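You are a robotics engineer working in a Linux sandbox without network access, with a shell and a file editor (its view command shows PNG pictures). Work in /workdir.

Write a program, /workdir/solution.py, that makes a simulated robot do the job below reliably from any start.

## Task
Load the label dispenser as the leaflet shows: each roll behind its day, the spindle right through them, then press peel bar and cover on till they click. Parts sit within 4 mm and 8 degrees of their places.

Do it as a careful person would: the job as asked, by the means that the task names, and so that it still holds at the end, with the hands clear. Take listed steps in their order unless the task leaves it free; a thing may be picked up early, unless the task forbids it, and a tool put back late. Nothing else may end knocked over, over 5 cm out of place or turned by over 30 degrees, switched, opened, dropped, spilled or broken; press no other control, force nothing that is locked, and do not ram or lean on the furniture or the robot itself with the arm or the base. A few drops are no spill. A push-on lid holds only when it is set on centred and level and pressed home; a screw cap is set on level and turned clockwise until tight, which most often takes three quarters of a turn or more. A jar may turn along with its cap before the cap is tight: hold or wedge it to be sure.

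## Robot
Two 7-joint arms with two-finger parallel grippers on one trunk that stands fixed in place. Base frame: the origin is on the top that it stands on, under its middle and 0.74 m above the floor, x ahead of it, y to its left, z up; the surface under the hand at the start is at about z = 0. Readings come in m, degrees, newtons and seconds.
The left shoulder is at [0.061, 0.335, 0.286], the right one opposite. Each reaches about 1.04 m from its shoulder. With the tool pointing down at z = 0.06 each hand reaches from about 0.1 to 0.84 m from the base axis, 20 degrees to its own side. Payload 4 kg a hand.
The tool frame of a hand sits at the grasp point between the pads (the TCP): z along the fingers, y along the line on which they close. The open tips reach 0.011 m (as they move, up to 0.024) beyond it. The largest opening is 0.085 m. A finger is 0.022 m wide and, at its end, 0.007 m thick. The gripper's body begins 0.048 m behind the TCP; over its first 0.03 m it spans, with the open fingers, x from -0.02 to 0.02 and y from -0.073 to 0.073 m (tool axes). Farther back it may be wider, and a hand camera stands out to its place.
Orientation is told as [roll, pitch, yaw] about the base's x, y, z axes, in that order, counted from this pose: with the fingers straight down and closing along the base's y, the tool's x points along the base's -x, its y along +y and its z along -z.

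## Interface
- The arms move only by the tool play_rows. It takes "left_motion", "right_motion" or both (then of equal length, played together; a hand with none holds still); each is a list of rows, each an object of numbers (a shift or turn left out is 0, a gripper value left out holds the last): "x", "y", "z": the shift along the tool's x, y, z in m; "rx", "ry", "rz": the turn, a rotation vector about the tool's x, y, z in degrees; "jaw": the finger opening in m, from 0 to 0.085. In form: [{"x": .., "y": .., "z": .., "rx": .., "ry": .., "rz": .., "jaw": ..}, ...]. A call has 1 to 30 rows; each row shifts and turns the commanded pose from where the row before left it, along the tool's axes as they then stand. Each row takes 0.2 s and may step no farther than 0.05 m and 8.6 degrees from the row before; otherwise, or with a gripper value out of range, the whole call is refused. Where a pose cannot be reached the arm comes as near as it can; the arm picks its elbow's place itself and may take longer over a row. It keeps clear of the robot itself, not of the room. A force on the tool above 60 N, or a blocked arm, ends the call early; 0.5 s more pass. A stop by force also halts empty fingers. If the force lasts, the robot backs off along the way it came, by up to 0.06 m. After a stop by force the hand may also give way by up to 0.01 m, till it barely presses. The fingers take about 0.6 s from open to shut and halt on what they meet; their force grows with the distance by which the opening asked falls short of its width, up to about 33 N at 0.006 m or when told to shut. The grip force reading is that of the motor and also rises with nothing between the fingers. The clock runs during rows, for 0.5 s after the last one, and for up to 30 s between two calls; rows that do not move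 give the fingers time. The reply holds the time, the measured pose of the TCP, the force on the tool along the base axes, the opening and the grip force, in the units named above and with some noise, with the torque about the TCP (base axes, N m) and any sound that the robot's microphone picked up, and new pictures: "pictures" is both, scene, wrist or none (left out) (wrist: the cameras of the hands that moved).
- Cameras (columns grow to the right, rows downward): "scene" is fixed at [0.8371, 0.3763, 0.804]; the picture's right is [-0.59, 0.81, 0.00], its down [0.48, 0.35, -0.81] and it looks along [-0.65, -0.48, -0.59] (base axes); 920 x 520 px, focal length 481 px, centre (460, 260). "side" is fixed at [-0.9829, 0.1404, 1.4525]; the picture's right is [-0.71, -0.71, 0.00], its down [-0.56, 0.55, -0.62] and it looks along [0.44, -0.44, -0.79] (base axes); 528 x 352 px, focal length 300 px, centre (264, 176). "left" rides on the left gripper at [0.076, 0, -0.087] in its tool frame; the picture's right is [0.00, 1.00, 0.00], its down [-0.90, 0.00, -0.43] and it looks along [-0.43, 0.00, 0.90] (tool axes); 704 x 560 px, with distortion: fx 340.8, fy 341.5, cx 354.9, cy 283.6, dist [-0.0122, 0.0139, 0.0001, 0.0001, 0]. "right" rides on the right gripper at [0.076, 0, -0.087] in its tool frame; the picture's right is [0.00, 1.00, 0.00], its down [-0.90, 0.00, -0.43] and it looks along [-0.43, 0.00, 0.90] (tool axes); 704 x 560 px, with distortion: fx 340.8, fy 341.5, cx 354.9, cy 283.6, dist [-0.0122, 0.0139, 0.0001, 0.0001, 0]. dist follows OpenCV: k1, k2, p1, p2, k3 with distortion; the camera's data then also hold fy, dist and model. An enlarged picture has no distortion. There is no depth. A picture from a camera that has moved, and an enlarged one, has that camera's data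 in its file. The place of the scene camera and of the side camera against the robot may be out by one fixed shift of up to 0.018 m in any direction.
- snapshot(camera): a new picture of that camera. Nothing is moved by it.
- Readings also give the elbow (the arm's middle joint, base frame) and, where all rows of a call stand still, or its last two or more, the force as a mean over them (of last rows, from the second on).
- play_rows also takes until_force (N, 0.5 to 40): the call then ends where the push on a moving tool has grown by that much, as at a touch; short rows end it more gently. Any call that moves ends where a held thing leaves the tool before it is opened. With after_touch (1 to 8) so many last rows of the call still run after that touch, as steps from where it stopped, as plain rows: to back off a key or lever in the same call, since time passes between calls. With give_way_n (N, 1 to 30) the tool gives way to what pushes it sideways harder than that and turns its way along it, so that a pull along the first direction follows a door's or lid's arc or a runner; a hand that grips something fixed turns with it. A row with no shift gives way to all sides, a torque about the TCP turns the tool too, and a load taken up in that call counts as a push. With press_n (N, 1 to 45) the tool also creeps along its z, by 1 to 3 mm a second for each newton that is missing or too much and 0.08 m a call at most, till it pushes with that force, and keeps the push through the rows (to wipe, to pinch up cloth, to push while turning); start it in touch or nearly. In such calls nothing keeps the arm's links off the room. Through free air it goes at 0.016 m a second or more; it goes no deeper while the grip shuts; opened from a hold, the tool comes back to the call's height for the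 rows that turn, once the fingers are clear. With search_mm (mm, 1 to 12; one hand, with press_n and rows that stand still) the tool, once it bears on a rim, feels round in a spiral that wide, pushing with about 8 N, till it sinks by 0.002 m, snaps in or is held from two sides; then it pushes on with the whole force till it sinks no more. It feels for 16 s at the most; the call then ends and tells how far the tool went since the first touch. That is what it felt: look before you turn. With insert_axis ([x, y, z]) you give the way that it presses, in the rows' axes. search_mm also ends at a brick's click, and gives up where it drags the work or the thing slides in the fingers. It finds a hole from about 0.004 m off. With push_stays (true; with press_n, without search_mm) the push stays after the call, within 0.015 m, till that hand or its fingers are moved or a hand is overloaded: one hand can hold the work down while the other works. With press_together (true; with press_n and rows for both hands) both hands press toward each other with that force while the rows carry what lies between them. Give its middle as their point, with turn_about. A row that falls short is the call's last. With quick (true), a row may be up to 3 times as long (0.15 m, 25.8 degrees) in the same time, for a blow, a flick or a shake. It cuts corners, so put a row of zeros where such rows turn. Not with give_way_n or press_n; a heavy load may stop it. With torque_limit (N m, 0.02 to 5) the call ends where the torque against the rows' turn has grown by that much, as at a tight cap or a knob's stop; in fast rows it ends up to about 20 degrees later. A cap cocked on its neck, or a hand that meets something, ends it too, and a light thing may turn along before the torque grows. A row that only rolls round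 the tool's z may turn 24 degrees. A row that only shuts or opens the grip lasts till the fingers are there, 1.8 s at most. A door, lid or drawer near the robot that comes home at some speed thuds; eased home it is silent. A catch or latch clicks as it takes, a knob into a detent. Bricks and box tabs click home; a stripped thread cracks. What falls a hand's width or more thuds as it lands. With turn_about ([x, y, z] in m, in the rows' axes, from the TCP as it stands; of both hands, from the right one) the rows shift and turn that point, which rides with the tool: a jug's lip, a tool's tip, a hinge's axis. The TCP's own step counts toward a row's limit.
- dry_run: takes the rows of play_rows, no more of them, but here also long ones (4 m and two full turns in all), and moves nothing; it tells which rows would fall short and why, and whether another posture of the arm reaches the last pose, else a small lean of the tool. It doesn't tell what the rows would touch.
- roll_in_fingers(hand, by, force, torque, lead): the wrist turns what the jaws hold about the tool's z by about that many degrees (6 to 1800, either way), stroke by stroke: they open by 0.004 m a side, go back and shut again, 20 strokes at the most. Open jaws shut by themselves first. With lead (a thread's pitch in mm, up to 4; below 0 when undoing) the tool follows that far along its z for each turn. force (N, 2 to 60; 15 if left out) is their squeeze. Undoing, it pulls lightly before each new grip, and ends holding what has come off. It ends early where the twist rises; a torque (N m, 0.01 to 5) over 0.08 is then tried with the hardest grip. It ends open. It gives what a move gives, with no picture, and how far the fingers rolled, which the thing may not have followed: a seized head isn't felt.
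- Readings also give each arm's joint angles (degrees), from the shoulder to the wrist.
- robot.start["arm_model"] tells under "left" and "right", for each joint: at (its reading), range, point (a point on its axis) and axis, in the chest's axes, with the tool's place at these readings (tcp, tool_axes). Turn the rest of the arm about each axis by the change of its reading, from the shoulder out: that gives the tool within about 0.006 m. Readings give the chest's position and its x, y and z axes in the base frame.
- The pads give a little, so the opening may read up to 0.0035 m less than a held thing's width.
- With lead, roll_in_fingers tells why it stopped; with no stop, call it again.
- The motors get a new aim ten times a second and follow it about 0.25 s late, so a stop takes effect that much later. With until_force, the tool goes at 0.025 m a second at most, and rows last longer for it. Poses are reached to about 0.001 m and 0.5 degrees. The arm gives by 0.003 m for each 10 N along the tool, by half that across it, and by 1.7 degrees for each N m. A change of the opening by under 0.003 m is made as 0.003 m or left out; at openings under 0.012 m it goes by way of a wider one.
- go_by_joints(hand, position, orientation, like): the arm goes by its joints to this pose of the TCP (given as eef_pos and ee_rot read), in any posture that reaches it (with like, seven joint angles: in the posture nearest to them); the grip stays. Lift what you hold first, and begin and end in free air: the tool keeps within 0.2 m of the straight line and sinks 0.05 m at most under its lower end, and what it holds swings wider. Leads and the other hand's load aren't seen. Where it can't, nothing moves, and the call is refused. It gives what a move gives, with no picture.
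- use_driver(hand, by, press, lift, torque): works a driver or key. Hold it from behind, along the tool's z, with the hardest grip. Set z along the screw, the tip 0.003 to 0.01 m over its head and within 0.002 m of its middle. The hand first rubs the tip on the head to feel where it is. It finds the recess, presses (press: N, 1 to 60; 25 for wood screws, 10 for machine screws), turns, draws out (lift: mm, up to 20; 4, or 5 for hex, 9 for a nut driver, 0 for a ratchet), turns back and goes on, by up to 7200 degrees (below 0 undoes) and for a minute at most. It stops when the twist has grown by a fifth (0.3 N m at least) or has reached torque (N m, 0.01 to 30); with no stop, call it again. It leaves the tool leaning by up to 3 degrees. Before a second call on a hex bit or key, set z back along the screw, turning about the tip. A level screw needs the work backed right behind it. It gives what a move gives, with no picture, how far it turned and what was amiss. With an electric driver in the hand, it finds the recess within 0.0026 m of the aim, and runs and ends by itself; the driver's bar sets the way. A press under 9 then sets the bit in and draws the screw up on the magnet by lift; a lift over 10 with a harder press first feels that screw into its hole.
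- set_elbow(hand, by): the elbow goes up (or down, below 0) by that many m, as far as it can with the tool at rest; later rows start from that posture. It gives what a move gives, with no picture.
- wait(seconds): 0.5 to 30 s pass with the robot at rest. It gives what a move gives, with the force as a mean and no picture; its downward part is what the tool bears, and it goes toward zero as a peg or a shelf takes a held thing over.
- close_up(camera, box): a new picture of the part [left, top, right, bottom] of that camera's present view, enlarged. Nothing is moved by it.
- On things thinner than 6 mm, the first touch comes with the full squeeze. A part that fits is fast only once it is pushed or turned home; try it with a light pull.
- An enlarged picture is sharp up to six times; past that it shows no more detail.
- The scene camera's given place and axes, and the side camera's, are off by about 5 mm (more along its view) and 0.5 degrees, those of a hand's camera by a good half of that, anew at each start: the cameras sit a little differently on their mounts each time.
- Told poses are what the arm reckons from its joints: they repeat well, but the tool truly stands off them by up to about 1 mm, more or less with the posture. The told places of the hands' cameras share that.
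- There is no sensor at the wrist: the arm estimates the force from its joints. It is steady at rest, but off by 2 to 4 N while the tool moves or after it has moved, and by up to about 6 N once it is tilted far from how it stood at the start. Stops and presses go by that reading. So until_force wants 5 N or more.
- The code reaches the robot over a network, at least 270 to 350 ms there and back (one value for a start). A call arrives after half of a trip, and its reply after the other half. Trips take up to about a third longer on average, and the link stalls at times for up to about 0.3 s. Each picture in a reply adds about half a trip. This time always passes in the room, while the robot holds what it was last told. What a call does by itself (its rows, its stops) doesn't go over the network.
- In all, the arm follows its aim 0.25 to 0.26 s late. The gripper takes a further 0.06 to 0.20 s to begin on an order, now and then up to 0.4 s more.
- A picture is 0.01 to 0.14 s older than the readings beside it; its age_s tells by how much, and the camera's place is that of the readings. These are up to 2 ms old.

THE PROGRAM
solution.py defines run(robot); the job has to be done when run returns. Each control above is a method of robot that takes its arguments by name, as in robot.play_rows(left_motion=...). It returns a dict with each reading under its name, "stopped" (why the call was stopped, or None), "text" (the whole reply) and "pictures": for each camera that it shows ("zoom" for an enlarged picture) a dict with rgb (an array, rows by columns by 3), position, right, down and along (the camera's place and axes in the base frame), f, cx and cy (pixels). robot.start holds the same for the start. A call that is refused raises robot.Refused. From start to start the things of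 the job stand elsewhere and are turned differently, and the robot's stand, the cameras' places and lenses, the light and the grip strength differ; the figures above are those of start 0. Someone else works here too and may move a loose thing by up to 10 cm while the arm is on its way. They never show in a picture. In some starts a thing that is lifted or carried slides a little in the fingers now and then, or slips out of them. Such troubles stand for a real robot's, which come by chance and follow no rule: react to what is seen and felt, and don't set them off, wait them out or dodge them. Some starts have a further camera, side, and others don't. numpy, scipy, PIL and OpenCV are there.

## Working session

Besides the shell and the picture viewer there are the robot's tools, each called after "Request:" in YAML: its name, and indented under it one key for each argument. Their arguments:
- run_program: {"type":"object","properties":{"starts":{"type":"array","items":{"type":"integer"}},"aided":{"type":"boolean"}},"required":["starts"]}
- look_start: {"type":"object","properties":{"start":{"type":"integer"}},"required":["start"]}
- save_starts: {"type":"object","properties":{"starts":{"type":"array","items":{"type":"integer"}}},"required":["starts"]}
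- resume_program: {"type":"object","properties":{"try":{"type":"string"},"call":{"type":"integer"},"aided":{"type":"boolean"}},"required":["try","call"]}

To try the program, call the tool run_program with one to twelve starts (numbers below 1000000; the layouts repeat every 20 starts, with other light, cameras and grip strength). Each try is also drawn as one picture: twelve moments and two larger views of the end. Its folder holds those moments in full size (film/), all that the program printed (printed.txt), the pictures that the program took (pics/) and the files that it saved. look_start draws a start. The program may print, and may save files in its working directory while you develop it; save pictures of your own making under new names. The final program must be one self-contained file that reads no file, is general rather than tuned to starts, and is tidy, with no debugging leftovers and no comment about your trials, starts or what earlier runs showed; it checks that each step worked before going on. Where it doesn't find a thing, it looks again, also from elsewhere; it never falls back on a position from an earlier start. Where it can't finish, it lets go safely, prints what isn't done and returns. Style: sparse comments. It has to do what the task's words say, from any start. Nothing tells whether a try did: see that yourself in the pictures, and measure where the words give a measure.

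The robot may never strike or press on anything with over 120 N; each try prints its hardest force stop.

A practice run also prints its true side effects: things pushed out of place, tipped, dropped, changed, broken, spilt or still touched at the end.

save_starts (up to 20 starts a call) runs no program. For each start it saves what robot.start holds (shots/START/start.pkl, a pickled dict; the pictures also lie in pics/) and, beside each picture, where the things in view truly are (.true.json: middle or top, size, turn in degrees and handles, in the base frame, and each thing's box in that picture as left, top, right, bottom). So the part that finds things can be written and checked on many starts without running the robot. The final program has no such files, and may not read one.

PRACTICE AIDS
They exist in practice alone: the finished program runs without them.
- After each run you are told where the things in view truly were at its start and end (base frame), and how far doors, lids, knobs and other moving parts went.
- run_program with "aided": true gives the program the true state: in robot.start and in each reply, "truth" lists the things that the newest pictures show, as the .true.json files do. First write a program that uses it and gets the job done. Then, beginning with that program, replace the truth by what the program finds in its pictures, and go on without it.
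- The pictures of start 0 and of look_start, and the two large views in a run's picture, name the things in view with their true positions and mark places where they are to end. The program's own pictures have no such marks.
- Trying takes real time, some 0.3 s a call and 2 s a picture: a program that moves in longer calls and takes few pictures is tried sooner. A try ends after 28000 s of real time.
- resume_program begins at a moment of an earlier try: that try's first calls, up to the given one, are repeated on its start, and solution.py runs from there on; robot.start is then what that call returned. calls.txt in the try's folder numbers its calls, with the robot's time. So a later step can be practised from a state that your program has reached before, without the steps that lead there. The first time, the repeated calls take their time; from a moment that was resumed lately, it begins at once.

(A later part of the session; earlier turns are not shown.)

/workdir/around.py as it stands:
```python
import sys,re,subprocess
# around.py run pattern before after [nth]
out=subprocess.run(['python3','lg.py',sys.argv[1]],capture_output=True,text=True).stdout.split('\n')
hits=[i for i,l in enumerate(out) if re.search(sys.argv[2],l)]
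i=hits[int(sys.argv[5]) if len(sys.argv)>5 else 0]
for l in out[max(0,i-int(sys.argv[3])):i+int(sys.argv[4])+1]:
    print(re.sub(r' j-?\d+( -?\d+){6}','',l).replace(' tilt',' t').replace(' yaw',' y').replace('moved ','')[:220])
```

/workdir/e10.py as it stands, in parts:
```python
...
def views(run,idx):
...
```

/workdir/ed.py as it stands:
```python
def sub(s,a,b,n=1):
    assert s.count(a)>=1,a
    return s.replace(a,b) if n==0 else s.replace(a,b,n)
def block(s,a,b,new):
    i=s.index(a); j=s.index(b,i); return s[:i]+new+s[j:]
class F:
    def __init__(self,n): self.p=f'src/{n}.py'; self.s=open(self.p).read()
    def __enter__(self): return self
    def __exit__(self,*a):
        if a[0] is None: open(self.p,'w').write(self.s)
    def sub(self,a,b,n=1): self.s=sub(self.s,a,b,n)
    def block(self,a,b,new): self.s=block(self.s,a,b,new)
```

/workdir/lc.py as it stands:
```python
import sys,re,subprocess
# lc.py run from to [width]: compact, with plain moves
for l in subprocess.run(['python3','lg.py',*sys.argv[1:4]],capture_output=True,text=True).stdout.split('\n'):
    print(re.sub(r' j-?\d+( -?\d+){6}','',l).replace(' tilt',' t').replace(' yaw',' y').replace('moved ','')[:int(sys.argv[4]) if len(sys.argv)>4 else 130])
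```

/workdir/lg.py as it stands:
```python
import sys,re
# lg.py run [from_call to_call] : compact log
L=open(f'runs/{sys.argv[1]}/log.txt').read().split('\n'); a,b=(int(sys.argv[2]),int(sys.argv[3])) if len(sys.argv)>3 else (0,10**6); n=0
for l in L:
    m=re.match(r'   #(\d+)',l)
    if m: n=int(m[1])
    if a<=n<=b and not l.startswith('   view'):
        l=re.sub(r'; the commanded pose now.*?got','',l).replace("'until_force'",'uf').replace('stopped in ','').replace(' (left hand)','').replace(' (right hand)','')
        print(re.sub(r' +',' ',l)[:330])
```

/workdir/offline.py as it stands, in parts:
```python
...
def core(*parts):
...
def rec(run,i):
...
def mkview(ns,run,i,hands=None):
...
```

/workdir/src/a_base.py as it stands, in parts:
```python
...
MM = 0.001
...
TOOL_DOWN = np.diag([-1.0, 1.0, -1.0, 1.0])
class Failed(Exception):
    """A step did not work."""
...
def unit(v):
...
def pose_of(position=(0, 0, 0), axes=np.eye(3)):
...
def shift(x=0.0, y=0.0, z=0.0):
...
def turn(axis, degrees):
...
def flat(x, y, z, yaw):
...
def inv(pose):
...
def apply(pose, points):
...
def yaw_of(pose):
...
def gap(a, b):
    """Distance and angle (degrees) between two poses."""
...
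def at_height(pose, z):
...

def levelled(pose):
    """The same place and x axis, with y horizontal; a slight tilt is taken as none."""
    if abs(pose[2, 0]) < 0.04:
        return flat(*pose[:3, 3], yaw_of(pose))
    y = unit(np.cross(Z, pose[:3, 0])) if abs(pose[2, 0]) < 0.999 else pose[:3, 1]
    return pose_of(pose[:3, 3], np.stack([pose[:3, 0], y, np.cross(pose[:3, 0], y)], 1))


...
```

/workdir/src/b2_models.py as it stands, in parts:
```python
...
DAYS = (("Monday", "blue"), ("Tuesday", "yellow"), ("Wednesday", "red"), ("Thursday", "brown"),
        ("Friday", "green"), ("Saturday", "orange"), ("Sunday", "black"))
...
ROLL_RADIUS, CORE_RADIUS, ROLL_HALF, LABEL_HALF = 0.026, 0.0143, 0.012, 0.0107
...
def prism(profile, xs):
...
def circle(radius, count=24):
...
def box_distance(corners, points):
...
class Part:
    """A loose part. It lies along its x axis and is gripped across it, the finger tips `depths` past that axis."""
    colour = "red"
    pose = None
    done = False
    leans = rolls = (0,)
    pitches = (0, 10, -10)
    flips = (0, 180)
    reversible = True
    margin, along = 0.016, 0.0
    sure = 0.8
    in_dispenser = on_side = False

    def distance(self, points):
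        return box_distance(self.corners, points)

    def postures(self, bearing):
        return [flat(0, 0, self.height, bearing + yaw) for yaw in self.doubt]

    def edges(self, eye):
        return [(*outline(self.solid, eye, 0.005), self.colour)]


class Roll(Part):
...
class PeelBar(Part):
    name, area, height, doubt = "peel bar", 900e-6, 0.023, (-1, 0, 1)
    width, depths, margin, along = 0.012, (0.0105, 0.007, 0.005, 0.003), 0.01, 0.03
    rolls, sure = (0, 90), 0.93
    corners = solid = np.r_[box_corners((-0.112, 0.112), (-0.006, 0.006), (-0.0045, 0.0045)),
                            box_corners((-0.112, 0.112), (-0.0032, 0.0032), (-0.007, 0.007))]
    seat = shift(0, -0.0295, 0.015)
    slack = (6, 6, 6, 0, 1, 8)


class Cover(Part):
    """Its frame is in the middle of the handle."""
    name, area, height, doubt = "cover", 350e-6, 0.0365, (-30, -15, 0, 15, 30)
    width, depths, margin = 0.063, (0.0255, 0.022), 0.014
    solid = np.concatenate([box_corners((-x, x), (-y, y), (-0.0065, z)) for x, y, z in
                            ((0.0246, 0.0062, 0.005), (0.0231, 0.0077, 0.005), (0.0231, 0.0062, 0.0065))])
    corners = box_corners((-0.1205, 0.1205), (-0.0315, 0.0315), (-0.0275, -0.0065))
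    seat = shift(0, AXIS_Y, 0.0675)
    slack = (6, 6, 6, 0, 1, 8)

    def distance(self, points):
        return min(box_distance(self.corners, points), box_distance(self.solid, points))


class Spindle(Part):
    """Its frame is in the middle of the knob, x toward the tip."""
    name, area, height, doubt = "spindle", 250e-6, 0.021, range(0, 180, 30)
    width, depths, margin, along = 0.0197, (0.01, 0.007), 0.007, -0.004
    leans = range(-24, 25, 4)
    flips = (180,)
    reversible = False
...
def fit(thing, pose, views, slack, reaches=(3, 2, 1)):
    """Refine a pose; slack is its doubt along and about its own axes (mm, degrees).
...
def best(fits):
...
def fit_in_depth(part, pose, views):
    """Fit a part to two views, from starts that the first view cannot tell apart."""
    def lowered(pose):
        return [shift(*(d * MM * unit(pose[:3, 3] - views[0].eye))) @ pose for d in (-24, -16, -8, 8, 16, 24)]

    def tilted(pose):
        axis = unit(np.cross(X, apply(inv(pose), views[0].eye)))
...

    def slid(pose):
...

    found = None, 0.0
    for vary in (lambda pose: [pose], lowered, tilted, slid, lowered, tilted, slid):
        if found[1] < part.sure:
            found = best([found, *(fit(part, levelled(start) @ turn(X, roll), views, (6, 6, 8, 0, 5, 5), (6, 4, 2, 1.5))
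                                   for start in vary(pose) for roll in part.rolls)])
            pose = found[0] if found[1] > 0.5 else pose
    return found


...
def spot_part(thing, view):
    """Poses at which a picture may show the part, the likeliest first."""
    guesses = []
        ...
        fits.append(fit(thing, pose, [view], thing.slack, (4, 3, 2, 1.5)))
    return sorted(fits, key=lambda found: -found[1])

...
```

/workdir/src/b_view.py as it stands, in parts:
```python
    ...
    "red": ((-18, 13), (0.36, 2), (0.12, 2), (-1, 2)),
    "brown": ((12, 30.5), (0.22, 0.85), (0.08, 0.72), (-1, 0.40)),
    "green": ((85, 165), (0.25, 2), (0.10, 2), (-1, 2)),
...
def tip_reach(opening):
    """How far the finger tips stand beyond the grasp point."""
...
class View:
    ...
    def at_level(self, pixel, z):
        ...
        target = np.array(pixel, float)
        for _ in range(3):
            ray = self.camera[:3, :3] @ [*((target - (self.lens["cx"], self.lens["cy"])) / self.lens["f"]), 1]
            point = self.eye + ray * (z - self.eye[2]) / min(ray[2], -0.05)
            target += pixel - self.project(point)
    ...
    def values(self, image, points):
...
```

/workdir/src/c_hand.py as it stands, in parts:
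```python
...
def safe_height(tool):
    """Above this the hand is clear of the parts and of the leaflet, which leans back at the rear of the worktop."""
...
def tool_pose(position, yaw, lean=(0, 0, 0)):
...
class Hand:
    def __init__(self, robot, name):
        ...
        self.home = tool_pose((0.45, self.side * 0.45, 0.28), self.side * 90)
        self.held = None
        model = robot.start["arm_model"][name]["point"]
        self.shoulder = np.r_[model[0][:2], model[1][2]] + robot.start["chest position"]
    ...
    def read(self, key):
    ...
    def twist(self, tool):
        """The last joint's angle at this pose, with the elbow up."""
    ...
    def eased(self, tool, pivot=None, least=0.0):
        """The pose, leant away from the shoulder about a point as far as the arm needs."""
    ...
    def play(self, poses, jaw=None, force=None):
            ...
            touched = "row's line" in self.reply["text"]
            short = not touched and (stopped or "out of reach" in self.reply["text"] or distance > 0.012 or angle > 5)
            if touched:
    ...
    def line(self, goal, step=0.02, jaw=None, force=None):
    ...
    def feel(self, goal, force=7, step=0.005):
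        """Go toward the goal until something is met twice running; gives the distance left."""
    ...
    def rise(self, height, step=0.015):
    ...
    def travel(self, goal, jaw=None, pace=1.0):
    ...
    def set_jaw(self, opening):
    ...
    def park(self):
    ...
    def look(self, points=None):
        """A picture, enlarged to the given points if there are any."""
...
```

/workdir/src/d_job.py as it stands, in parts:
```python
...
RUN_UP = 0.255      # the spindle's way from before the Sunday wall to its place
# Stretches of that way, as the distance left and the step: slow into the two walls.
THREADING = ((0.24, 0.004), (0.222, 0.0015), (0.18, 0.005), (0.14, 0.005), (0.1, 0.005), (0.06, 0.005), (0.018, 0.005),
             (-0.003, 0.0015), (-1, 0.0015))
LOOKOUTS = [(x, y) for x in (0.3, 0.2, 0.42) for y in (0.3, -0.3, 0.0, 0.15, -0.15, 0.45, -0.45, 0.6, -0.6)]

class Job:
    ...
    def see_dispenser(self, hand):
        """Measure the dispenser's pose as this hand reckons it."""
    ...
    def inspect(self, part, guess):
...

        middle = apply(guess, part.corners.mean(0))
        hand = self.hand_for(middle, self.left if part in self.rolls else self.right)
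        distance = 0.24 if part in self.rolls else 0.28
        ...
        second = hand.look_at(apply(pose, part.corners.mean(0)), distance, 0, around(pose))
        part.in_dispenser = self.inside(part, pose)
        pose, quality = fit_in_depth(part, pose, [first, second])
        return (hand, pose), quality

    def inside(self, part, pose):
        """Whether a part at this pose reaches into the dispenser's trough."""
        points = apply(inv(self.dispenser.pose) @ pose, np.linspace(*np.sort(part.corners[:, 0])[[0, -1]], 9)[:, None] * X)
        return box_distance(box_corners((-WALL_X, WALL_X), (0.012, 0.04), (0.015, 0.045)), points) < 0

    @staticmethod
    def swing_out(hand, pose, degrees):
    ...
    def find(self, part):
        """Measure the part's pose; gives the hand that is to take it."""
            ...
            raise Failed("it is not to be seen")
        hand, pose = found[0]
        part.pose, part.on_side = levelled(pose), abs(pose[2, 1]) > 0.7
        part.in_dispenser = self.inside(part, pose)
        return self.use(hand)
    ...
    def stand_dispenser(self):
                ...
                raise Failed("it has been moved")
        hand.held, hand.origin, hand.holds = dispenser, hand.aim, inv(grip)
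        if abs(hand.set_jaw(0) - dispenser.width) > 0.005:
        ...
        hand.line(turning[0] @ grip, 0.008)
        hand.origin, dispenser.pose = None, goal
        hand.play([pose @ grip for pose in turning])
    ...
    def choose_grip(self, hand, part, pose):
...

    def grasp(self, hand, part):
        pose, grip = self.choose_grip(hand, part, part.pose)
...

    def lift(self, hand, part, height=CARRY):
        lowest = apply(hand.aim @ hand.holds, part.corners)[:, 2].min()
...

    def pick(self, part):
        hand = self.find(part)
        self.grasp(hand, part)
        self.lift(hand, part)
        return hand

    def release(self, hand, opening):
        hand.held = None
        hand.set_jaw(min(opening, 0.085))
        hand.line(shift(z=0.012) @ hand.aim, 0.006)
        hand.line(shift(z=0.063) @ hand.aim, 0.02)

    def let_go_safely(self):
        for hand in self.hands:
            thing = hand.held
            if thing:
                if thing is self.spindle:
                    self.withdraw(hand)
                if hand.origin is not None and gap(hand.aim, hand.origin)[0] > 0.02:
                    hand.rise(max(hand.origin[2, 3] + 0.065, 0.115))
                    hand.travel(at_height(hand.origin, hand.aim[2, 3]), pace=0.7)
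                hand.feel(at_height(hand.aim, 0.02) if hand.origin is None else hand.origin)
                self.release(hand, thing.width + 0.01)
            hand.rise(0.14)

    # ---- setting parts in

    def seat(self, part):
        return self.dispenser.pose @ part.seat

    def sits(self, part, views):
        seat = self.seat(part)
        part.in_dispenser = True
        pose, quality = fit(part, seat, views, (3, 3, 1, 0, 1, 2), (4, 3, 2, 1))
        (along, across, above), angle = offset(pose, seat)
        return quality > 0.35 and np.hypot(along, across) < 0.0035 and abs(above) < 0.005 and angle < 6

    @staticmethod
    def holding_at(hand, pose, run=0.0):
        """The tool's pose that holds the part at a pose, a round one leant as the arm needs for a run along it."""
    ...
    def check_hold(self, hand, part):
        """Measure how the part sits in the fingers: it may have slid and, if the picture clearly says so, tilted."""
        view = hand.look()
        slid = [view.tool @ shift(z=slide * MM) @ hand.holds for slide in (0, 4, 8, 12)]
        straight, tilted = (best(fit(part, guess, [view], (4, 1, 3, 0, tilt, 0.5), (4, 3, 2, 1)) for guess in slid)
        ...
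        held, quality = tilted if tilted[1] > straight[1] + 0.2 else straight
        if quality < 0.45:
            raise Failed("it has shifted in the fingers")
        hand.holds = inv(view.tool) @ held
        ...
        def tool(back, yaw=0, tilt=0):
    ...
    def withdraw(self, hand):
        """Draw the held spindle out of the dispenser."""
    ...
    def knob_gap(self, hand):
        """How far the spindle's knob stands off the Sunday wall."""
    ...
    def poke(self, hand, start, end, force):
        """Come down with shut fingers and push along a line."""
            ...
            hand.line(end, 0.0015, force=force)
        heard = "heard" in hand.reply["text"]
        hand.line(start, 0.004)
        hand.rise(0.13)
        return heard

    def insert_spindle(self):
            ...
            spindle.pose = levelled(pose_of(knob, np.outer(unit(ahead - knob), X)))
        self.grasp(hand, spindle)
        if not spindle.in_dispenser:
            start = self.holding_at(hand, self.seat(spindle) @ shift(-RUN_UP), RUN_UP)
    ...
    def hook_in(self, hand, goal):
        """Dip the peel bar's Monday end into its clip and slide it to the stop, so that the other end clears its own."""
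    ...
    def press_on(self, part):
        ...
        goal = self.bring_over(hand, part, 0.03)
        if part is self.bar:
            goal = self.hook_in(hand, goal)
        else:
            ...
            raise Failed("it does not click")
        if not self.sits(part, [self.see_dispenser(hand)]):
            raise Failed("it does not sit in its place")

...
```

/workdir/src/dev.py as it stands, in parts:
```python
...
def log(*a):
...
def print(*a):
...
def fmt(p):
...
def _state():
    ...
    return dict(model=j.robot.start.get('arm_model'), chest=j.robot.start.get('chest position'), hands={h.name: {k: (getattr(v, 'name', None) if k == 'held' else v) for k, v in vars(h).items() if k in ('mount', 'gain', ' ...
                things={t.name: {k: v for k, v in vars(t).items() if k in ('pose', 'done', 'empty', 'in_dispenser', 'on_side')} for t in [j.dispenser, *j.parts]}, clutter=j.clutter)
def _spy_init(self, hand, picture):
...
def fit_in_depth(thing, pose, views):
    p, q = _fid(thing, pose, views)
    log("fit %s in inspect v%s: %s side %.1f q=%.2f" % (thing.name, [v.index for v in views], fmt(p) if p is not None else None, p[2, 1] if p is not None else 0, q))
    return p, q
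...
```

View /workdir/tmp/a.png

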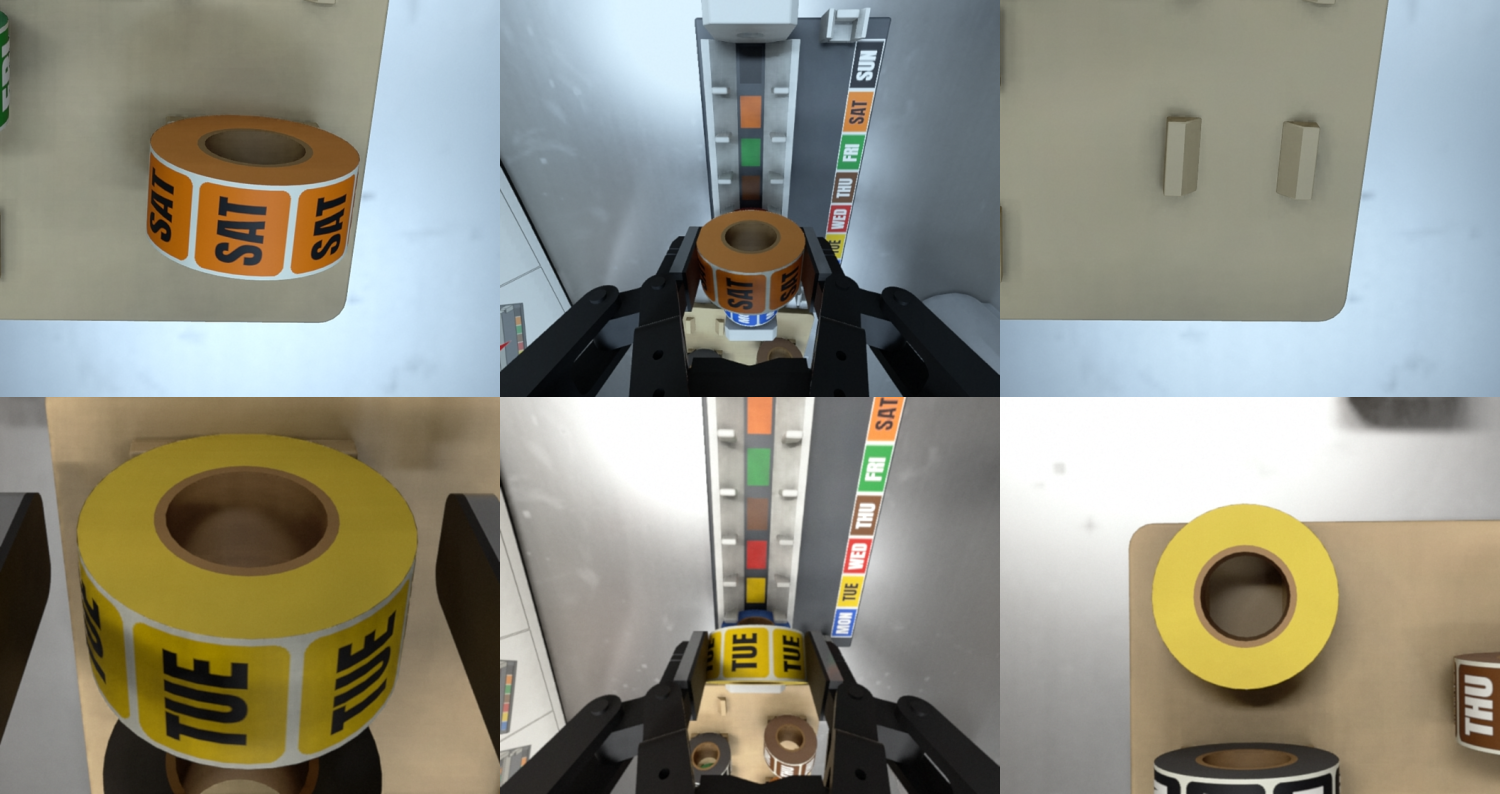

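```bash
cd /workdir && python3 lc.py 025_start18 103 126 125 | grep -v "fit disp"; python3 around.py 025_start16 "knob_gap" 16 22 | cut -c1-125
```

```text
 #104 t=223 l [295.6 157.8 99.3] [0.3, 51.7, -119.5] F[1.3, -2.9, 1.9] w68.4 
 #105 t=225 l [295.7 157.8 84.1] [0.2, 51.7, -119.6] {uf: 7} F[2.3, -4.3, 1.0] w68.4 
 #106 t=227 l [309.5 182.5 62.7] [0.2, 51.7, -119.6] {uf: 7} F[-0.4, -3.4, 1.0] w68.4 
fit Tuesday roll in grasp v[30]: [331.5 220.5 25.5] y 9.29 t 89.62 q=0.34 [-0.4 0.2 -0.5 0. -0. -0.4]
PRINT Tuesday roll: it has been moved
 #108 t=230 l [309.7 181.8 140.2] [0.3, 51.5, -119.6] F[3.2, -1.4, -0.5] w68.4 
 #109 t=236 l [241.9 34. 171.1] [3.9, 13.9, 91.5] F[2.3, -1.0, -1.2] w85.1 
 #111 t=240 l [327.9 189.5 156.5] [0.1, -2.9, 90.4] F[1.4, -0.4, 1.0] w85.1 
fit Tuesday roll in inspect v[32]: [331.4 220.6 24.8] y 61.05 t -89.45 q=0.90 [ 1.1 0.6 0. 0. -0.3 0.8]
 #113 t=242 l [327.8 254.6 155.8] [-0.1, 25.2, 90.2] F[0.9, 1.5, -0.8] w85.1 
fit Tuesday roll in inspect v[32, 33]: [331.5 220.2 25.3] y 61.68 t -89.69 side 0.0 q=0.93
 #115 t=250 l [312.7 153.3 101.3] [-5.1, 50.1, -111.6] F[0.9, -3.6, 0.8] w68.4 
 #116 t=252 l [312.6 151.1 99.9] [0.1, 52.3, -104.9] F[2.5, -4.2, 2.0] w68.4 
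 #117 t=253 l [312.8 150.5 83.4] [0.0, 52.4, -104.9] {uf: 7} F[1.3, -2.7, 2.3] w68.4 
 #118 t=255 l [319.4 177.9 62.3] [0.0, 52.3, -104.9] {uf: 7} F[-0.2, -4.5, 1.5] w68.4 
fit Tuesday roll in grasp v[34]: [331.3 221.2 24.5] y -27.57 t 88.66 q=0.47 [-0.8 0.4 -0.9 0. 0. -1.4]
 #120 t=258 l [326.2 198.2 45.6] [-1.8, 52.2, -106.2] {uf: 7} F[3.5, -4.2, 1.2] w68.4 row 6: TOUCH
 #121 t=260 l [326.1 198.1 45.3] [-1.8, 52.2, -106.2] {uf: 7} F[3.4, -4.7, 2.5] w68.4 row 2: TOUCH
PRINT Tuesday roll: the fingers met something
 #122 t=262 l [326.7 198.2 139.9] [-1.7, 52.2, -106.2] F[4.4, -2.8, -2.3] w68.4 
 #123 t=269 l [243.6 35.3 171.4] [4.4, 13.6, 92.3] F[1.1, 2.6, 0.5] w85.1 
 #124 t=270 l [243.3 34.3 172.2] [4.2, 14.0, 91.4] F[1.7, 1.7, -0.3] w85.1 
 #126 t=273 l [328.2 189.6 155.3] [0.5, -3.1, 90.3] F[0.9, -3.6, -0.8] w85.1 
fit Tuesday roll in inspect v[36]: [331.5 220.4 25. ] y 58.84 t -89.44 q=0.90 [ 0.3 0.2 0. 0. -0.1 0.2]

 #256 t=472 r [ 282.7 -376.9 50.8] [-4.1, 3.9, -91.0] F[-1.0, -0.2, -1.7] w19.2 
 #257 t=475 r [ 283. -336.9 51.9] [-4.1, 3.7, -91.1] {uf: 7} F[-0.8, -1.3, -0.5] w19.2 
 #258 t=476 r [ 283. -336.9 51.5] [-4.1, 3.8, -91.1] F[-0.6, -0.4, -0.4] w19.2 
 #259 t=478 r [ 283.8 -297. 52. ] [-4.2, 3.7, -91.0] {uf: 7} F[-0.9, -2.0, -1.6] w19.2 
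 #260 t=480 r [ 283.9 -297. 51.9] [-4.2, 3.7, -90.9] F[-1.0, -1.5, -1.7] w19.2 
 #261 t=482 r [ 283.8 -256.9 52.1] [-4.2, 3.5, -91.0] {uf: 7} F[-1.3, -1.5, -1.3] w19.2 
 #262 t=483 r [ 283.8 -256.8 52.1] [-4.2, 3.6, -91.1] F[-1.4, -1.4, -1.1] w19.2 
 #263 t=486 r [ 284.1 -214.3 51.7] [-4.2, 3.5, -91.2] {uf: 7} F[-2.4, -1.7, -2.4] w19.2 
 #264 t=487 r [ 284. -214.2 51.7] [-4.1, 3.6, -91.3] F[-1.1, -0.4, -2.4] w19.2 
 #265 t=490 r [ 283.6 -197.9 51.6] [-4.1, 3.9, -90.9] {uf: 7} F[0.7, -1.4, -0.2] w19.2 row 14: TOUCH
fit dispenser in check_dispenser v[75]: [257. -63.9 8.2] y -90.34 t 0.00 q=1.00 [-0.9 -1.2 0.3 0. 0. -0.1]
 #267 t=492 r [ 283.6 -198. 52.1] [-4.1, 3.9, -90.9] F[0.6, 0.0, -0.4] w28.3 
 #268 t=494 r [ 284.4 -197.8 63.8] [-4.0, 3.9, -90.8] F[1.0, -0.1, -0.2] w28.3 
 #269 t=495 r [ 283.6 -197.6 127.8] [-4.0, 3.9, -90.8] F[1.5, -0.1, -1.2] w28.3 
 #270 t=497 r [ 290.8 -226.5 151.1] [-4.2, 23.0, -92.1] F[1.3, -1.2, -0.6] w85.2 
fit dispenser in check_dispenser v[76]: [257.4 -64.8 8. ] y -90.39 t 0.00 q=0.83 [ 0.9 0.4 -0.2 0. 0. -0. ]
fit spindle in knob_gap v[76]: [ 282.7 -194.7 35.2] y 89.63 t 0.02 q=0.90 [-1.7 0.2 -0.1 -0. -0. 0. ]
 #272 t=500 r [ 283.1 -224.5 125. ] [0.1, 0.0, -90.6] F[1.5, 0.4, 0.4] w0.0 
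 #273 t=504 r [ 282.9 -224.5 54.9] [0.1, 0.1, -90.6] {uf: 7} F[0.4, 0.6, 0.6] w0.0 
 #274 t=506 r [ 282.5 -217.1 54.4] [0.1, 0.0, -90.6] {uf: 6} F[0.4, -1.0, -0.2] w0.0 row 8: TOUCH
 #275 t=507 r [ 282.6 -224.7 54.3] [0.1, 0.1, -90.7] F[0.8, 1.6, -0.1] w0.0 
 #276 t=509 r [ 282.9 -225. 130.4] [0.2, 0.1, -90.6] F[0.5, 0.0, -2.0] w0.0 
 #277 t=512 r [ 290.7 -227.5 150.2] [-4.2, 22.9, -91.8] F[1.2, 0.5, -0.1] w85.2 
fit dispenser in check_dispenser v[77]: [257.1 -64.3 8. ] y -90.44 t 0.00 q=0.82 [-0.5 -0.3 -0. 0. 0. -0.1]
fit spindle in knob_gap v[77]: [ 282.4 -194. 35.1] y 89.54 t 0.02 q=0.90 [-1.5 0. -0.2 -0. -0. -0. ]
 #279 t=514 r [ 282.3 -223.8 125.5] [0.0, 0.0, -90.8] F[1.2, 0.5, 0.0] w0.0 
 #280 t=518 r [ 281.7 -224.2 54.7] [0.0, 0.0, -90.9] {uf: 7} F[1.1, -0.2, 1.2] w0.0 
 #281 t=520 r [ 282.4 -217.2 55.1] [0.0, -0.2, -91.1] {uf: 6} F[0.0, 0.0, -0.1] w0.0 row 8: TOUCH
 #282 t=522 r [ 282.4 -223.3 54.9] [0.0, -0.2, -91.0] F[-0.1, 2.1, -0.7] w0.0 
 #283 t=524 r [ 281.9 -223.4 130.7] [0.1, -0.2, -90.6] F[0.1, 0.6, -2.0] w0.0 
 #284 t=526 r [ 290.5 -227.4 150.2] [-4.3, 23.0, -91.9] F[0.5, 0.1, 0.0] w85.2 
fit dispenser in check_dispenser v[78]: [257.3 -64.2 7.9] y -90.47 t 0.00 q=0.86 [-0. 0.1 -0.1 0. 0. -0. ]
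fit spindle in knob_gap v[78]: [ 282.4 -194. 35.2] y 89.53 t 0.02 q=0.90 [-1.6 0.1 -0.1 -0. -0. 0. ]
 #286 t=529 r [ 281.5 -223.2 125.6] [-0.2, -0.3, -90.8] F[0.7, 0.7, 0.3] w0.0 
 #287 t=532 r [ 281.3 -223.6 55.4] [-0.2, -0.2, -90.9] {uf: 7} F[0.9, -0.1, 0.0] w0.0 
 #288 t=535 r [ 281.4 -217.1 55.3] [-0.2, -0.2, -90.9] {uf: 6} F[1.0, -0.8, -1.8] w0.0 row 8: TOUCH
 #289 t=536 r [ 281.8 -223.7 55.3] [-0.2, -0.2, -90.8] F[0.6, 1.2, -1.5] w0.0 
 #290 t=538 r [ 282. -224.3 130.6] [-0.2, -0.2, -90.8] F[-0.2, 0.3, -0.9] w0.0 
PRINT spindle: it does not go right home
```

```bash
cd /workdir && python3 lg.py 025_start14 | grep -B3 -m1 "did not get there" | cut -c1-330; cat > e30.py <<'EOF'
from offline import *
import sys,re
ns=core('a_base','b_view','b2_models','c_hand','d_job'); g=types.SimpleNamespace(**ns)
np.set_printoptions(suppress=True,precision=2)
res={3:[],5:[]}
for run in sorted(glob.glob('runs/018_*')+glob.glob('runs/020_*')+glob.glob('runs/025_*')):
    L=open(run+'/log.txt').read(); run=run[5:]
    for n,i,j,pos,yaw in re.findall(r'fit (Thursday|Saturday) roll in inspect v\[(\d+), (\d+)\]: \[([-\d. ]+)\] yaw ([-\d.]+)',L)[:2]:
        pos=np.array(pos.split(),float)/1e3; pose=g.flat(*pos,float(yaw)); v=mkview(ns,run,int(i))
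        day=min((3,5),key=lambda d:np.linalg.norm(pos-v.truth.get(g.DAYS[d][0].lower()+' label roll',{'centre':[9,9,9]})['centre']))
        eye=g.apply(g.inv(pose),v.eye); rad=g.prism(g.circle(1,120),(0,))
        front=rad[rad@g.unit(eye*(0,1,1))>0.6]
        band=np.concatenate([0.026*front+x*g.X for x in np.linspace(-.008,.008,9)]); face=np.concatenate([r*rad+np.sign(eye[0])*.012*g.X for r in (.018,.022)])
        row=[]
        for pts in (band,face):
            c=v.values(v.image,g.apply(pose,pts)); m=np.median(c,0); row+=[(m.max()-m.min())/m.max(),m.max(),(c.max(1)<0.45*m.max()).mean()]
        res[day].append(row)
for d,r in res.items(): r=np.array(r); print(d,len(r),'band sat,val,dark | face sat,val,dark\n',r.min(0),'\n',r.max(0))
EOF
python3 e30.py
```

```text
 #302 t=559 r [283.3 25.4 91. ] [-0.1, 0.3, -90.2] F[-0.6, -0.7, -0.9] w62.7 j52 31 -6 109 5 39 27 
 #303 t=561 r [283.1 25.8 71.3] [-0.1, 0.1, -90.0] {uf: 8} F[-1.5, -1.7, 5.9] w62.7 j53 34 -6 109 5 36 26 
 #304 t=565 r [282.8 27.8 60.2] [-0.1, 0.4, -90.1] {uf: 30} F[-5.0, -3.1, 27.2] w62.7 j53 35 -6 110 6 34 26 heard: snap
PRINT cover: the right arm did not get there
3 18 band sat,val,dark | face sat,val,dark
 [0.28 0.33 0.   0.39 0.24 0.  ] 
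 [0.45 0.48 0.   0.51 0.38 0.  ]
5 20 band sat,val,dark | face sat,val,dark
 [0.81 0.62 0.21 0.56 0.43 0.  ] 
 [0.89 0.87 0.26 0.79 0.73 0.28]
```

```bash
cd /workdir && python3 - <<'EOF'
from ed import *
with F('b_view') as f:
    f.sub('"brown": ((12, 30.5), (0.22, 0.85)','"brown": ((12, 30.5), (0.22, 0.72)')
with F('b2_models') as f:
    f.sub('    leans = rolls = (0,)\n','    leans = lays = (0,)\n')
    f.sub('    in_dispenser = on_side = False\n','    rolled = 0\n    in_dispenser = False\n')
    f.sub('''    def postures(self, bearing):
        return [flat(0, 0, self.height, bearing + yaw) for yaw in self.doubt]
''','''    def lay(self, rolled):
        """Take the part as lying rolled over about its x axis; its frame stays upright."""
        self.rolled = rolled
        self.solid, self.corners = (apply(turn(X, rolled), points) for points in (type(self).solid, type(self).corners))

    def roll_in_grip(self, opening):
        return self.rolled

    def plausible(self, pose, view):
        return True

    def postures(self, bearing):
        return [flat(0, 0, self.height, bearing + yaw) for yaw in self.doubt]
''')
    f.sub('''    def postures(self, bearing):
        return [flat(0, 0, self.height, yaw) for yaw in range(0, 180, 15)]''','''    def plausible(self, pose, view):
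        """In dim light only their saturation tells the orange labels from the brown ones."""
        radial = prism(circle(1, 90), (0,))
        front = radial[radial @ unit(apply(inv(pose), view.eye) * (0, 1, 1)) > 0.6]
        band = np.concatenate([ROLL_RADIUS * front + x * X for x in np.linspace(-0.008, 0.008, 9)])
        colour = np.median(view.values(view.image, apply(pose, band)), 0)
        return self.colour != ("brown" if colour.min() < 0.37 * colour.max() else "orange")

    def postures(self, bearing):
        return [flat(0, 0, self.height, yaw) for yaw in range(0, 180, 15)]''')
    f.sub('    rolls, sure = (0, 90), 0.93\n','    lays, sure = (0, 90), 0.93\n')
    f.sub('''    seat = shift(0, -0.0295, 0.015)
    slack = (6, 6, 6, 0, 1, 8)
''','''    seat = shift(0, -0.0295, 0.015)
    slack = (6, 6, 6, 0, 1, 8)

    def roll_in_grip(self, opening):
        return 0 if opening < 0.0129 else 90 if opening < 0.0144 else 45
''')
    f.sub('''    width, depths, margin = 0.063, (0.0255, 0.022), 0.014
''','''    width, depths, margin = 0.063, (0.0255, 0.022), 0.014
    lays = (0, 180)
''')
    f.sub('''        return min(box_distance(self.corners, points), box_distance(self.solid, points))
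''','''        return min(box_distance(self.corners, points), box_distance(self.solid, points))

    def lay(self, rolled):
        super().lay(rolled)
        self.depths, self.margin, self.along = ((0.002, -0.002), 0.022, 0.05) if rolled else (Cover.depths, Cover.margin, 0.0)

    def plausible(self, pose, view):
        return (pose[2, 3] < 0.02) == bool(self.rolled)
''')
    f.sub('''            found = best([found, *(fit(part, levelled(start) @ turn(X, roll), views, (6, 6, 8, 0, 5, 5), (6, 4, 2, 1.5))
                                   for start in vary(pose) for roll in part.rolls)])
''','''            fits = [fit(part, levelled(start, least_tilt), views, (6, 6, 8, 0, 5 * (least_tilt < 1), 5), (6, 4, 2, 1.5))
                    for start in vary(pose)]
            found = best([found, *(new for new in fits if part.plausible(new[0], views[0]))])
''')
    f.sub('''    found = None, 0.0
    for vary''','''    found, least_tilt = (None, 0.0), 1 if part.rolled == 180 else 0.04
    for vary''')
    f.sub('''    return sorted(fits, key=lambda found: -found[1])''','''    return sorted((found for found in fits if not isinstance(thing, Roll) or thing.plausible(found[0], view)),
                  key=lambda found: -found[1])''')
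with F('a_base') as f:
    f.sub('def levelled(pose):','def levelled(pose, least_tilt=0.04):')
    f.sub('if abs(pose[2, 0]) < 0.04:','if abs(pose[2, 0]) < least_tilt:')
with F('c_hand') as f:
    f.sub('''(stopped or "out of reach" in self.reply["text"] or distance > 0.012 or angle > 5)''','''(stopped or "out of reach" in self.reply["text"] or angle > 5
                                     or distance > (0.025 if force else 0.012))
            self.heard |= "heard" in self.reply["text"]''')
    f.sub('''        self.held = None
        model''','''        self.held = self.holds = self.origin = None  # the thing, its pose in the tool's frame, where to put it down
        self.heard = False
        model''')
with F('d_job') as f:
    f.block('''        part.in_dispenser = self.inside(part, pose)
        pose, quality = fit_in_depth''','    def inside(','''        part.in_dispenser = self.inside(part, pose)
        found = None, 0.0
        for rolled in part.lays:
            if found[1] < part.sure:
                part.lay(rolled)
                measured, quality = fit_in_depth(part, pose, [first, second])
                found = best([found, ((hand, rolled, measured), quality)])
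        return found

''')
    f.sub('''        middle = apply(guess, part.corners.mean(0))
''','''        part.lay(0)
        middle = apply(guess, part.corners.mean(0))
''')
    f.sub('''        hand, pose = found[0]
        part.pose, part.on_side = levelled(pose), abs(pose[2, 1]) > 0.7
''','''        hand, rolled, pose = found[0]
        part.lay(rolled)
        part.pose = levelled(pose)
''')
    f.sub('hand.held, hand.origin, hand.holds = dispenser, hand.aim, inv(grip)','hand.held, hand.origin, hand.holds = dispenser, start, inv(grip)')
    f.sub('hand.origin, dispenser.pose = None, goal','hand.origin = dispenser.pose = goal')
    f.block('    def grasp(self','    def lift(','''    def grasp(self, hand, part, pose, grip):
        hover = pose @ grip @ shift(z=-0.075)
        opening = min(part.width + part.margin, 0.085)
        hand.travel(hand.eased(at_height(hover, max(hover[2, 3], safe_height(hover)))), jaw=opening)
        if hand.aim[2, 3] > hover[2, 3] + 0.01:
            hand.feel(hover, step=0.008)
        for height in (0.04, 0.0):
            if hand.feel(pose @ grip @ shift(z=-height), step=0.008) > 0.003:
                raise Failed("the fingers met something")
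            view = hand.look(apply(pose, part.corners))
            seen, quality = fit(part, pose, [view], (2, 2, 1.5, 0, 0.1, 1), (4, 3, 2, 1))
            if quality < 0.3 or gap(seen, pose)[0] > 0.006:
                raise Failed("it has been moved")
            pose = seen
        holds = inv(hand.pose) @ pose
        holds[1, 3] = 0
        if abs(hand.set_jaw(0) - part.width) > 0.004:
            hand.set_jaw(opening)
            raise Failed("the grip missed")
        hand.held, hand.holds, hand.origin = part, holds, pose

''')
    f.block('    def pick(self','    def release(','''    def pick(self, part):
        """Take a part up, the right way up; gives the hand that holds it."""
        hand = self.find(part)
        self.grasp(hand, part, *self.choose_grip(hand, part, part.pose))
        self.lift(hand, part)
        for _ in range(4):
            if not part.roll_in_grip(hand.opening):
                return hand
            hand = self.pass_over(hand, part, part.roll_in_grip(hand.opening))
        raise Failed("it cannot be turned the right way up")

    def pass_over(self, giver, part, degrees):
        """Pass a part to the other hand, which takes it from so many degrees round its long axis."""
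        taker = self.hands[giver is self.left]
        level = tool_pose(MEETING_POINT, 180)
        giver.rise(level[2, 3])
        giver.travel(pose_of(level[:3, 3], giver.aim[:3, :3]), pace=0.8)
        giver.travel(level, pace=0.8)
        giver.line(level @ turn(X, -giver.side * degrees / 2))
        self.check_hold(giver, part)
        pose = giver.pose @ giver.holds
        pose = pose @ turn(Z, 180 * (pose[0, 0] > 0)) @ turn(X, -giver.side * degrees)
        along = (inv(pose) @ giver.pose)[0, 3]
        part.lay(0)
        grip = shift(along - 0.055 * np.sign(along), 0, tip_reach(part.width) - part.depths[0]) @ TOOL_DOWN
        self.grasp(taker, part, pose, grip)
        giver.held = None
        giver.set_jaw(part.width + 0.02)
        giver.line(giver.aim @ shift(z=-0.08))
        giver.park()
        taker.holds = min((taker.holds, taker.holds @ turn(Z, 180)),
                          key=lambda holds: abs(taker.twist(self.seat(part) @ inv(holds))))
        taker.origin = at_height(self.dispenser.pose @ shift(y=0.11), -part.corners[:, 2].min())
        taker.line(tool_pose(taker.aim[:3, 3], 180))
        return taker

''')
    f.block('    def let_go_safely','    # ---- setting parts in','''    def let_go_safely(self):
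        for hand in sorted(self.hands, key=lambda hand: bool(hand.held)):
            thing = hand.held
            if thing:
                if thing is self.spindle:
                    self.withdraw(hand)
                down = self.holding_at(hand, hand.origin)
                if gap(hand.aim, at_height(down, hand.aim[2, 3]))[0] > 0.02:
                    hand.rise(max(down[2, 3] + 0.065, 0.115))
                    hand.travel(at_height(down, hand.aim[2, 3]), pace=0.7)
                hand.feel(shift(z=-0.002) @ down)
                thing.pose = hand.origin
                self.release(hand, thing.width + 0.01)
            elif hand.aim[2, 2] > -0.8:
                hand.line(hand.aim @ shift(z=-0.06), 0.01)
                hand.park()
            hand.rise(0.14)

''')
    f.block('''        view = hand.look()
        slid =''','''        if quality < 0.45:
            raise Failed("it has shifted''','''        def search(slides, tilts, slack):
            return best(fit(part, view.tool @ shift(z=slide * MM) @ hand.holds @ turn(Y, tilt), [view],
                            (4, 1, 3, 0, slack, 0.5), (4, 3, 2, 1)) for slide, tilt in product(slides, tilts))

        view = hand.look()
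        straight, tilted = (search((0, 4, 8, 12), (0,), slack) for slack in (0, 4))
        if max(straight[1], tilted[1]) < 0.65:
            tilted = best([tilted, search((0, 5, 10, 15), (-48, -36, -24, -12, 12, 24, 36, 48), 8)])
        held, quality = tilted if tilted[1] > straight[1] + 0.2 else straight
''')
    f.sub('''        self.grasp(hand, spindle)
''','''        self.grasp(hand, spindle, *self.choose_grip(hand, spindle, spindle.pose))
''')
    f.sub('''        for _ in range(3):
            out = self.knob_gap(hand)
            if out < 0.0015:''','''        for allowed in (0.002, 0.0027, 0.0032):
            out = self.knob_gap(hand)
            if out < allowed:''')
    f.sub('''        heard = "heard" in hand.reply["text"]
        hand.line(start, 0.004)
        hand.rise(0.13)
        return heard
''','''        hand.line(start, 0.004)
        hand.rise(0.13)
''')
    f.block('''        if part is self.bar:
            goal = self.hook_in''','''        if not self.sits(part, [self.see_dispenser(hand)]):
            raise Failed("it does not sit in its place")''','''        hand.heard = False
        if part is self.bar:
            goal = self.hook_in(hand, goal)
        else:
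            hand.line(shift(z=0.022) @ goal, 0.004)
        if hand.feel(goal, 8, 0.004) > 0.008:
            raise Failed("it does not go down on its place")
        for force in (30, 40):
            hand.line(shift(z=-0.017) @ goal, 0.0015, force=force)
            hand.line(at_height(hand.aim, hand.pose[2, 3]), 0.003)
            fast = hand.heard or not hand.line(shift(z=0.006) @ hand.aim, 0.001, force=6)
            if fast:
                break
        part.pose = self.seat(part)
        self.release(hand, part.width + 0.006)
        if not fast:
            top = pose_of(apply(part.pose, (0.007 + tip_reach(0)) * Z), levelled(goal @ TOOL_DOWN, 1)[:3, :3]) @ TOOL_DOWN
            self.poke(hand, shift(z=0.008) @ top, shift(z=-0.02) @ top, 40)
        if not (fast or hand.heard):
            raise Failed("it does not click")
''')
    f.sub('# Stretches of that way','MEETING_POINT = (0.33, 0.0, 0.18)\n# Stretches of that way') if False else None
    f.sub('LOOKOUTS =','MEETING_POINT = (0.33, 0.0, 0.18)\nLOOKOUTS =')
with F('dev') as f:
    f.sub("'in_dispenser', 'on_side')","'in_dispenser', 'rolled')")
    f.sub('''%s side %.1f q=%.2f" % (thing.name, [v.index for v in views], fmt(p) if p is not None else None, p[2, 1] if p is not None else 0, q))''','''%s rolled %d q=%.2f" % (thing.name, [v.index for v in views], fmt(p) if p is not None else None, thing.rolled, q))''')
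EOF
cat > e31.py <<'EOF'
from offline import *
ns=core('a_base','b_view','b2_models','c_hand','d_job'); g=types.SimpleNamespace(**ns)
np.set_printoptions(suppress=True,precision=1)
run='025_start18'; v=mkview(ns,run,26); d=rec(run,26); r=g.Roll(1)
h=types.SimpleNamespace(look=lambda:v,holds=d['state']['hands']['left']['holds'])
g.Job.check_hold(None,h,r); p=v.tool@h.holds; print(p[:3,3]*1e3,np.degrees(np.arcsin(p[2,0])),v.truth['tuesday label roll'])
for run,i,j,part in [('020_start0',116,117,g.Cover()),('020_start0',124,125,g.Cover()),('020_start0',128,129,g.Cover()),('020_start0',103,104,g.Cover()),('020_start9',74,75,g.PeelBar())]:
    vs=[mkview(ns,run,k) for k in (i,j)]; c=g.spot_part(part,vs[0]); print(run,i,[(np.round(p[:3,3]*1e3).tolist(),round(float(q),2)) for p,q in c[:3]])
    for rolled in part.lays:
        part.lay(rolled); p,q=g.fit_in_depth(part,c[0][0],vs); print('  ',rolled,'%.2f'%q,None if p is None else (p[:3,3]*1e3,round(g.yaw_of(p),1)))
print(vs[0].truth['peel bar'],rec('020_start0',117)['truth']['dispenser cover'])
EOF
python3 e31.py
```

```text
[282.6  90.9  98. ] -46.09998625605892 {'name': 'tuesday label roll', 'centre': [0.283, 0.098, 0.088], 'size': [0.052, 0.052, 0.024], 'yaw': 91.0, 'tilt': 137, 'foot_top_z': [0.062, 0.115]}
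020_start0 116 [([413.0, -86.0, 22.0], 0.59), ([277.0, -10.0, 26.0], 0.4), ([233.0, -107.0, 35.0], 0.32)]
   0 0.27 (array([412.4, -70.5,  20.8]), np.float64(-87.2))
   180 0.78 (array([413.6, -95.5,   6.4]), np.float64(-87.8))
020_start0 124 [([413.0, -86.0, 22.0], 0.59), ([236.0, -103.0, 39.0], 0.47), ([283.0, -1.0, 31.0], 0.37)]
   0 0.22 (array([412.2, -71.9,  40.9]), np.float64(-88.3))
   180 0.80 (array([413.4, -95.4,   6.2]), np.float64(-87.8))
020_start0 128 [([413.0, -102.0, 21.0], 0.61), ([287.0, -8.0, 37.0], 0.4)]
   0 0.56 (array([ 412.8, -100.1,   20.5]), np.float64(-89.4))
   180 0.72 (array([ 412.9, -102. ,    6.7]), np.float64(-89.3))
020_start0 103 [([279.0, -5.0, 18.0], 0.52), ([407.0, -86.0, 38.0], 0.25)]
   0 0.50 (array([279.9,  -5.7,  21.1]), np.float64(179.2))
   180 0.41 (array([279.4,  -6.3,  16.9]), np.float64(177.2))
020_start9 74 [([331.0, -170.0, 41.0], 0.81)]
   0 0.48 (array([ 335.9, -170.8,   53. ]), np.float64(-92.2))
   90 0.80 (array([ 322.2, -160.6,   15.4]), np.float64(-92.4))
{'name': 'peel bar', 'centre': [0.323, -0.16, 0.019], 'size': [0.224, 0.012, 0.014], 'yaw': -93.0, 'tilt': 90, 'foot_top_z': [0.0, 0.037]} {'name': 'dispenser cover', 'centre': [0.413, -0.096, 0.017], 'size': [0.241, 0.063, 0.034], 'yaw': -88.0, 'tilt': 180, 'foot_top_z': [0.0, 0.035]}
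```

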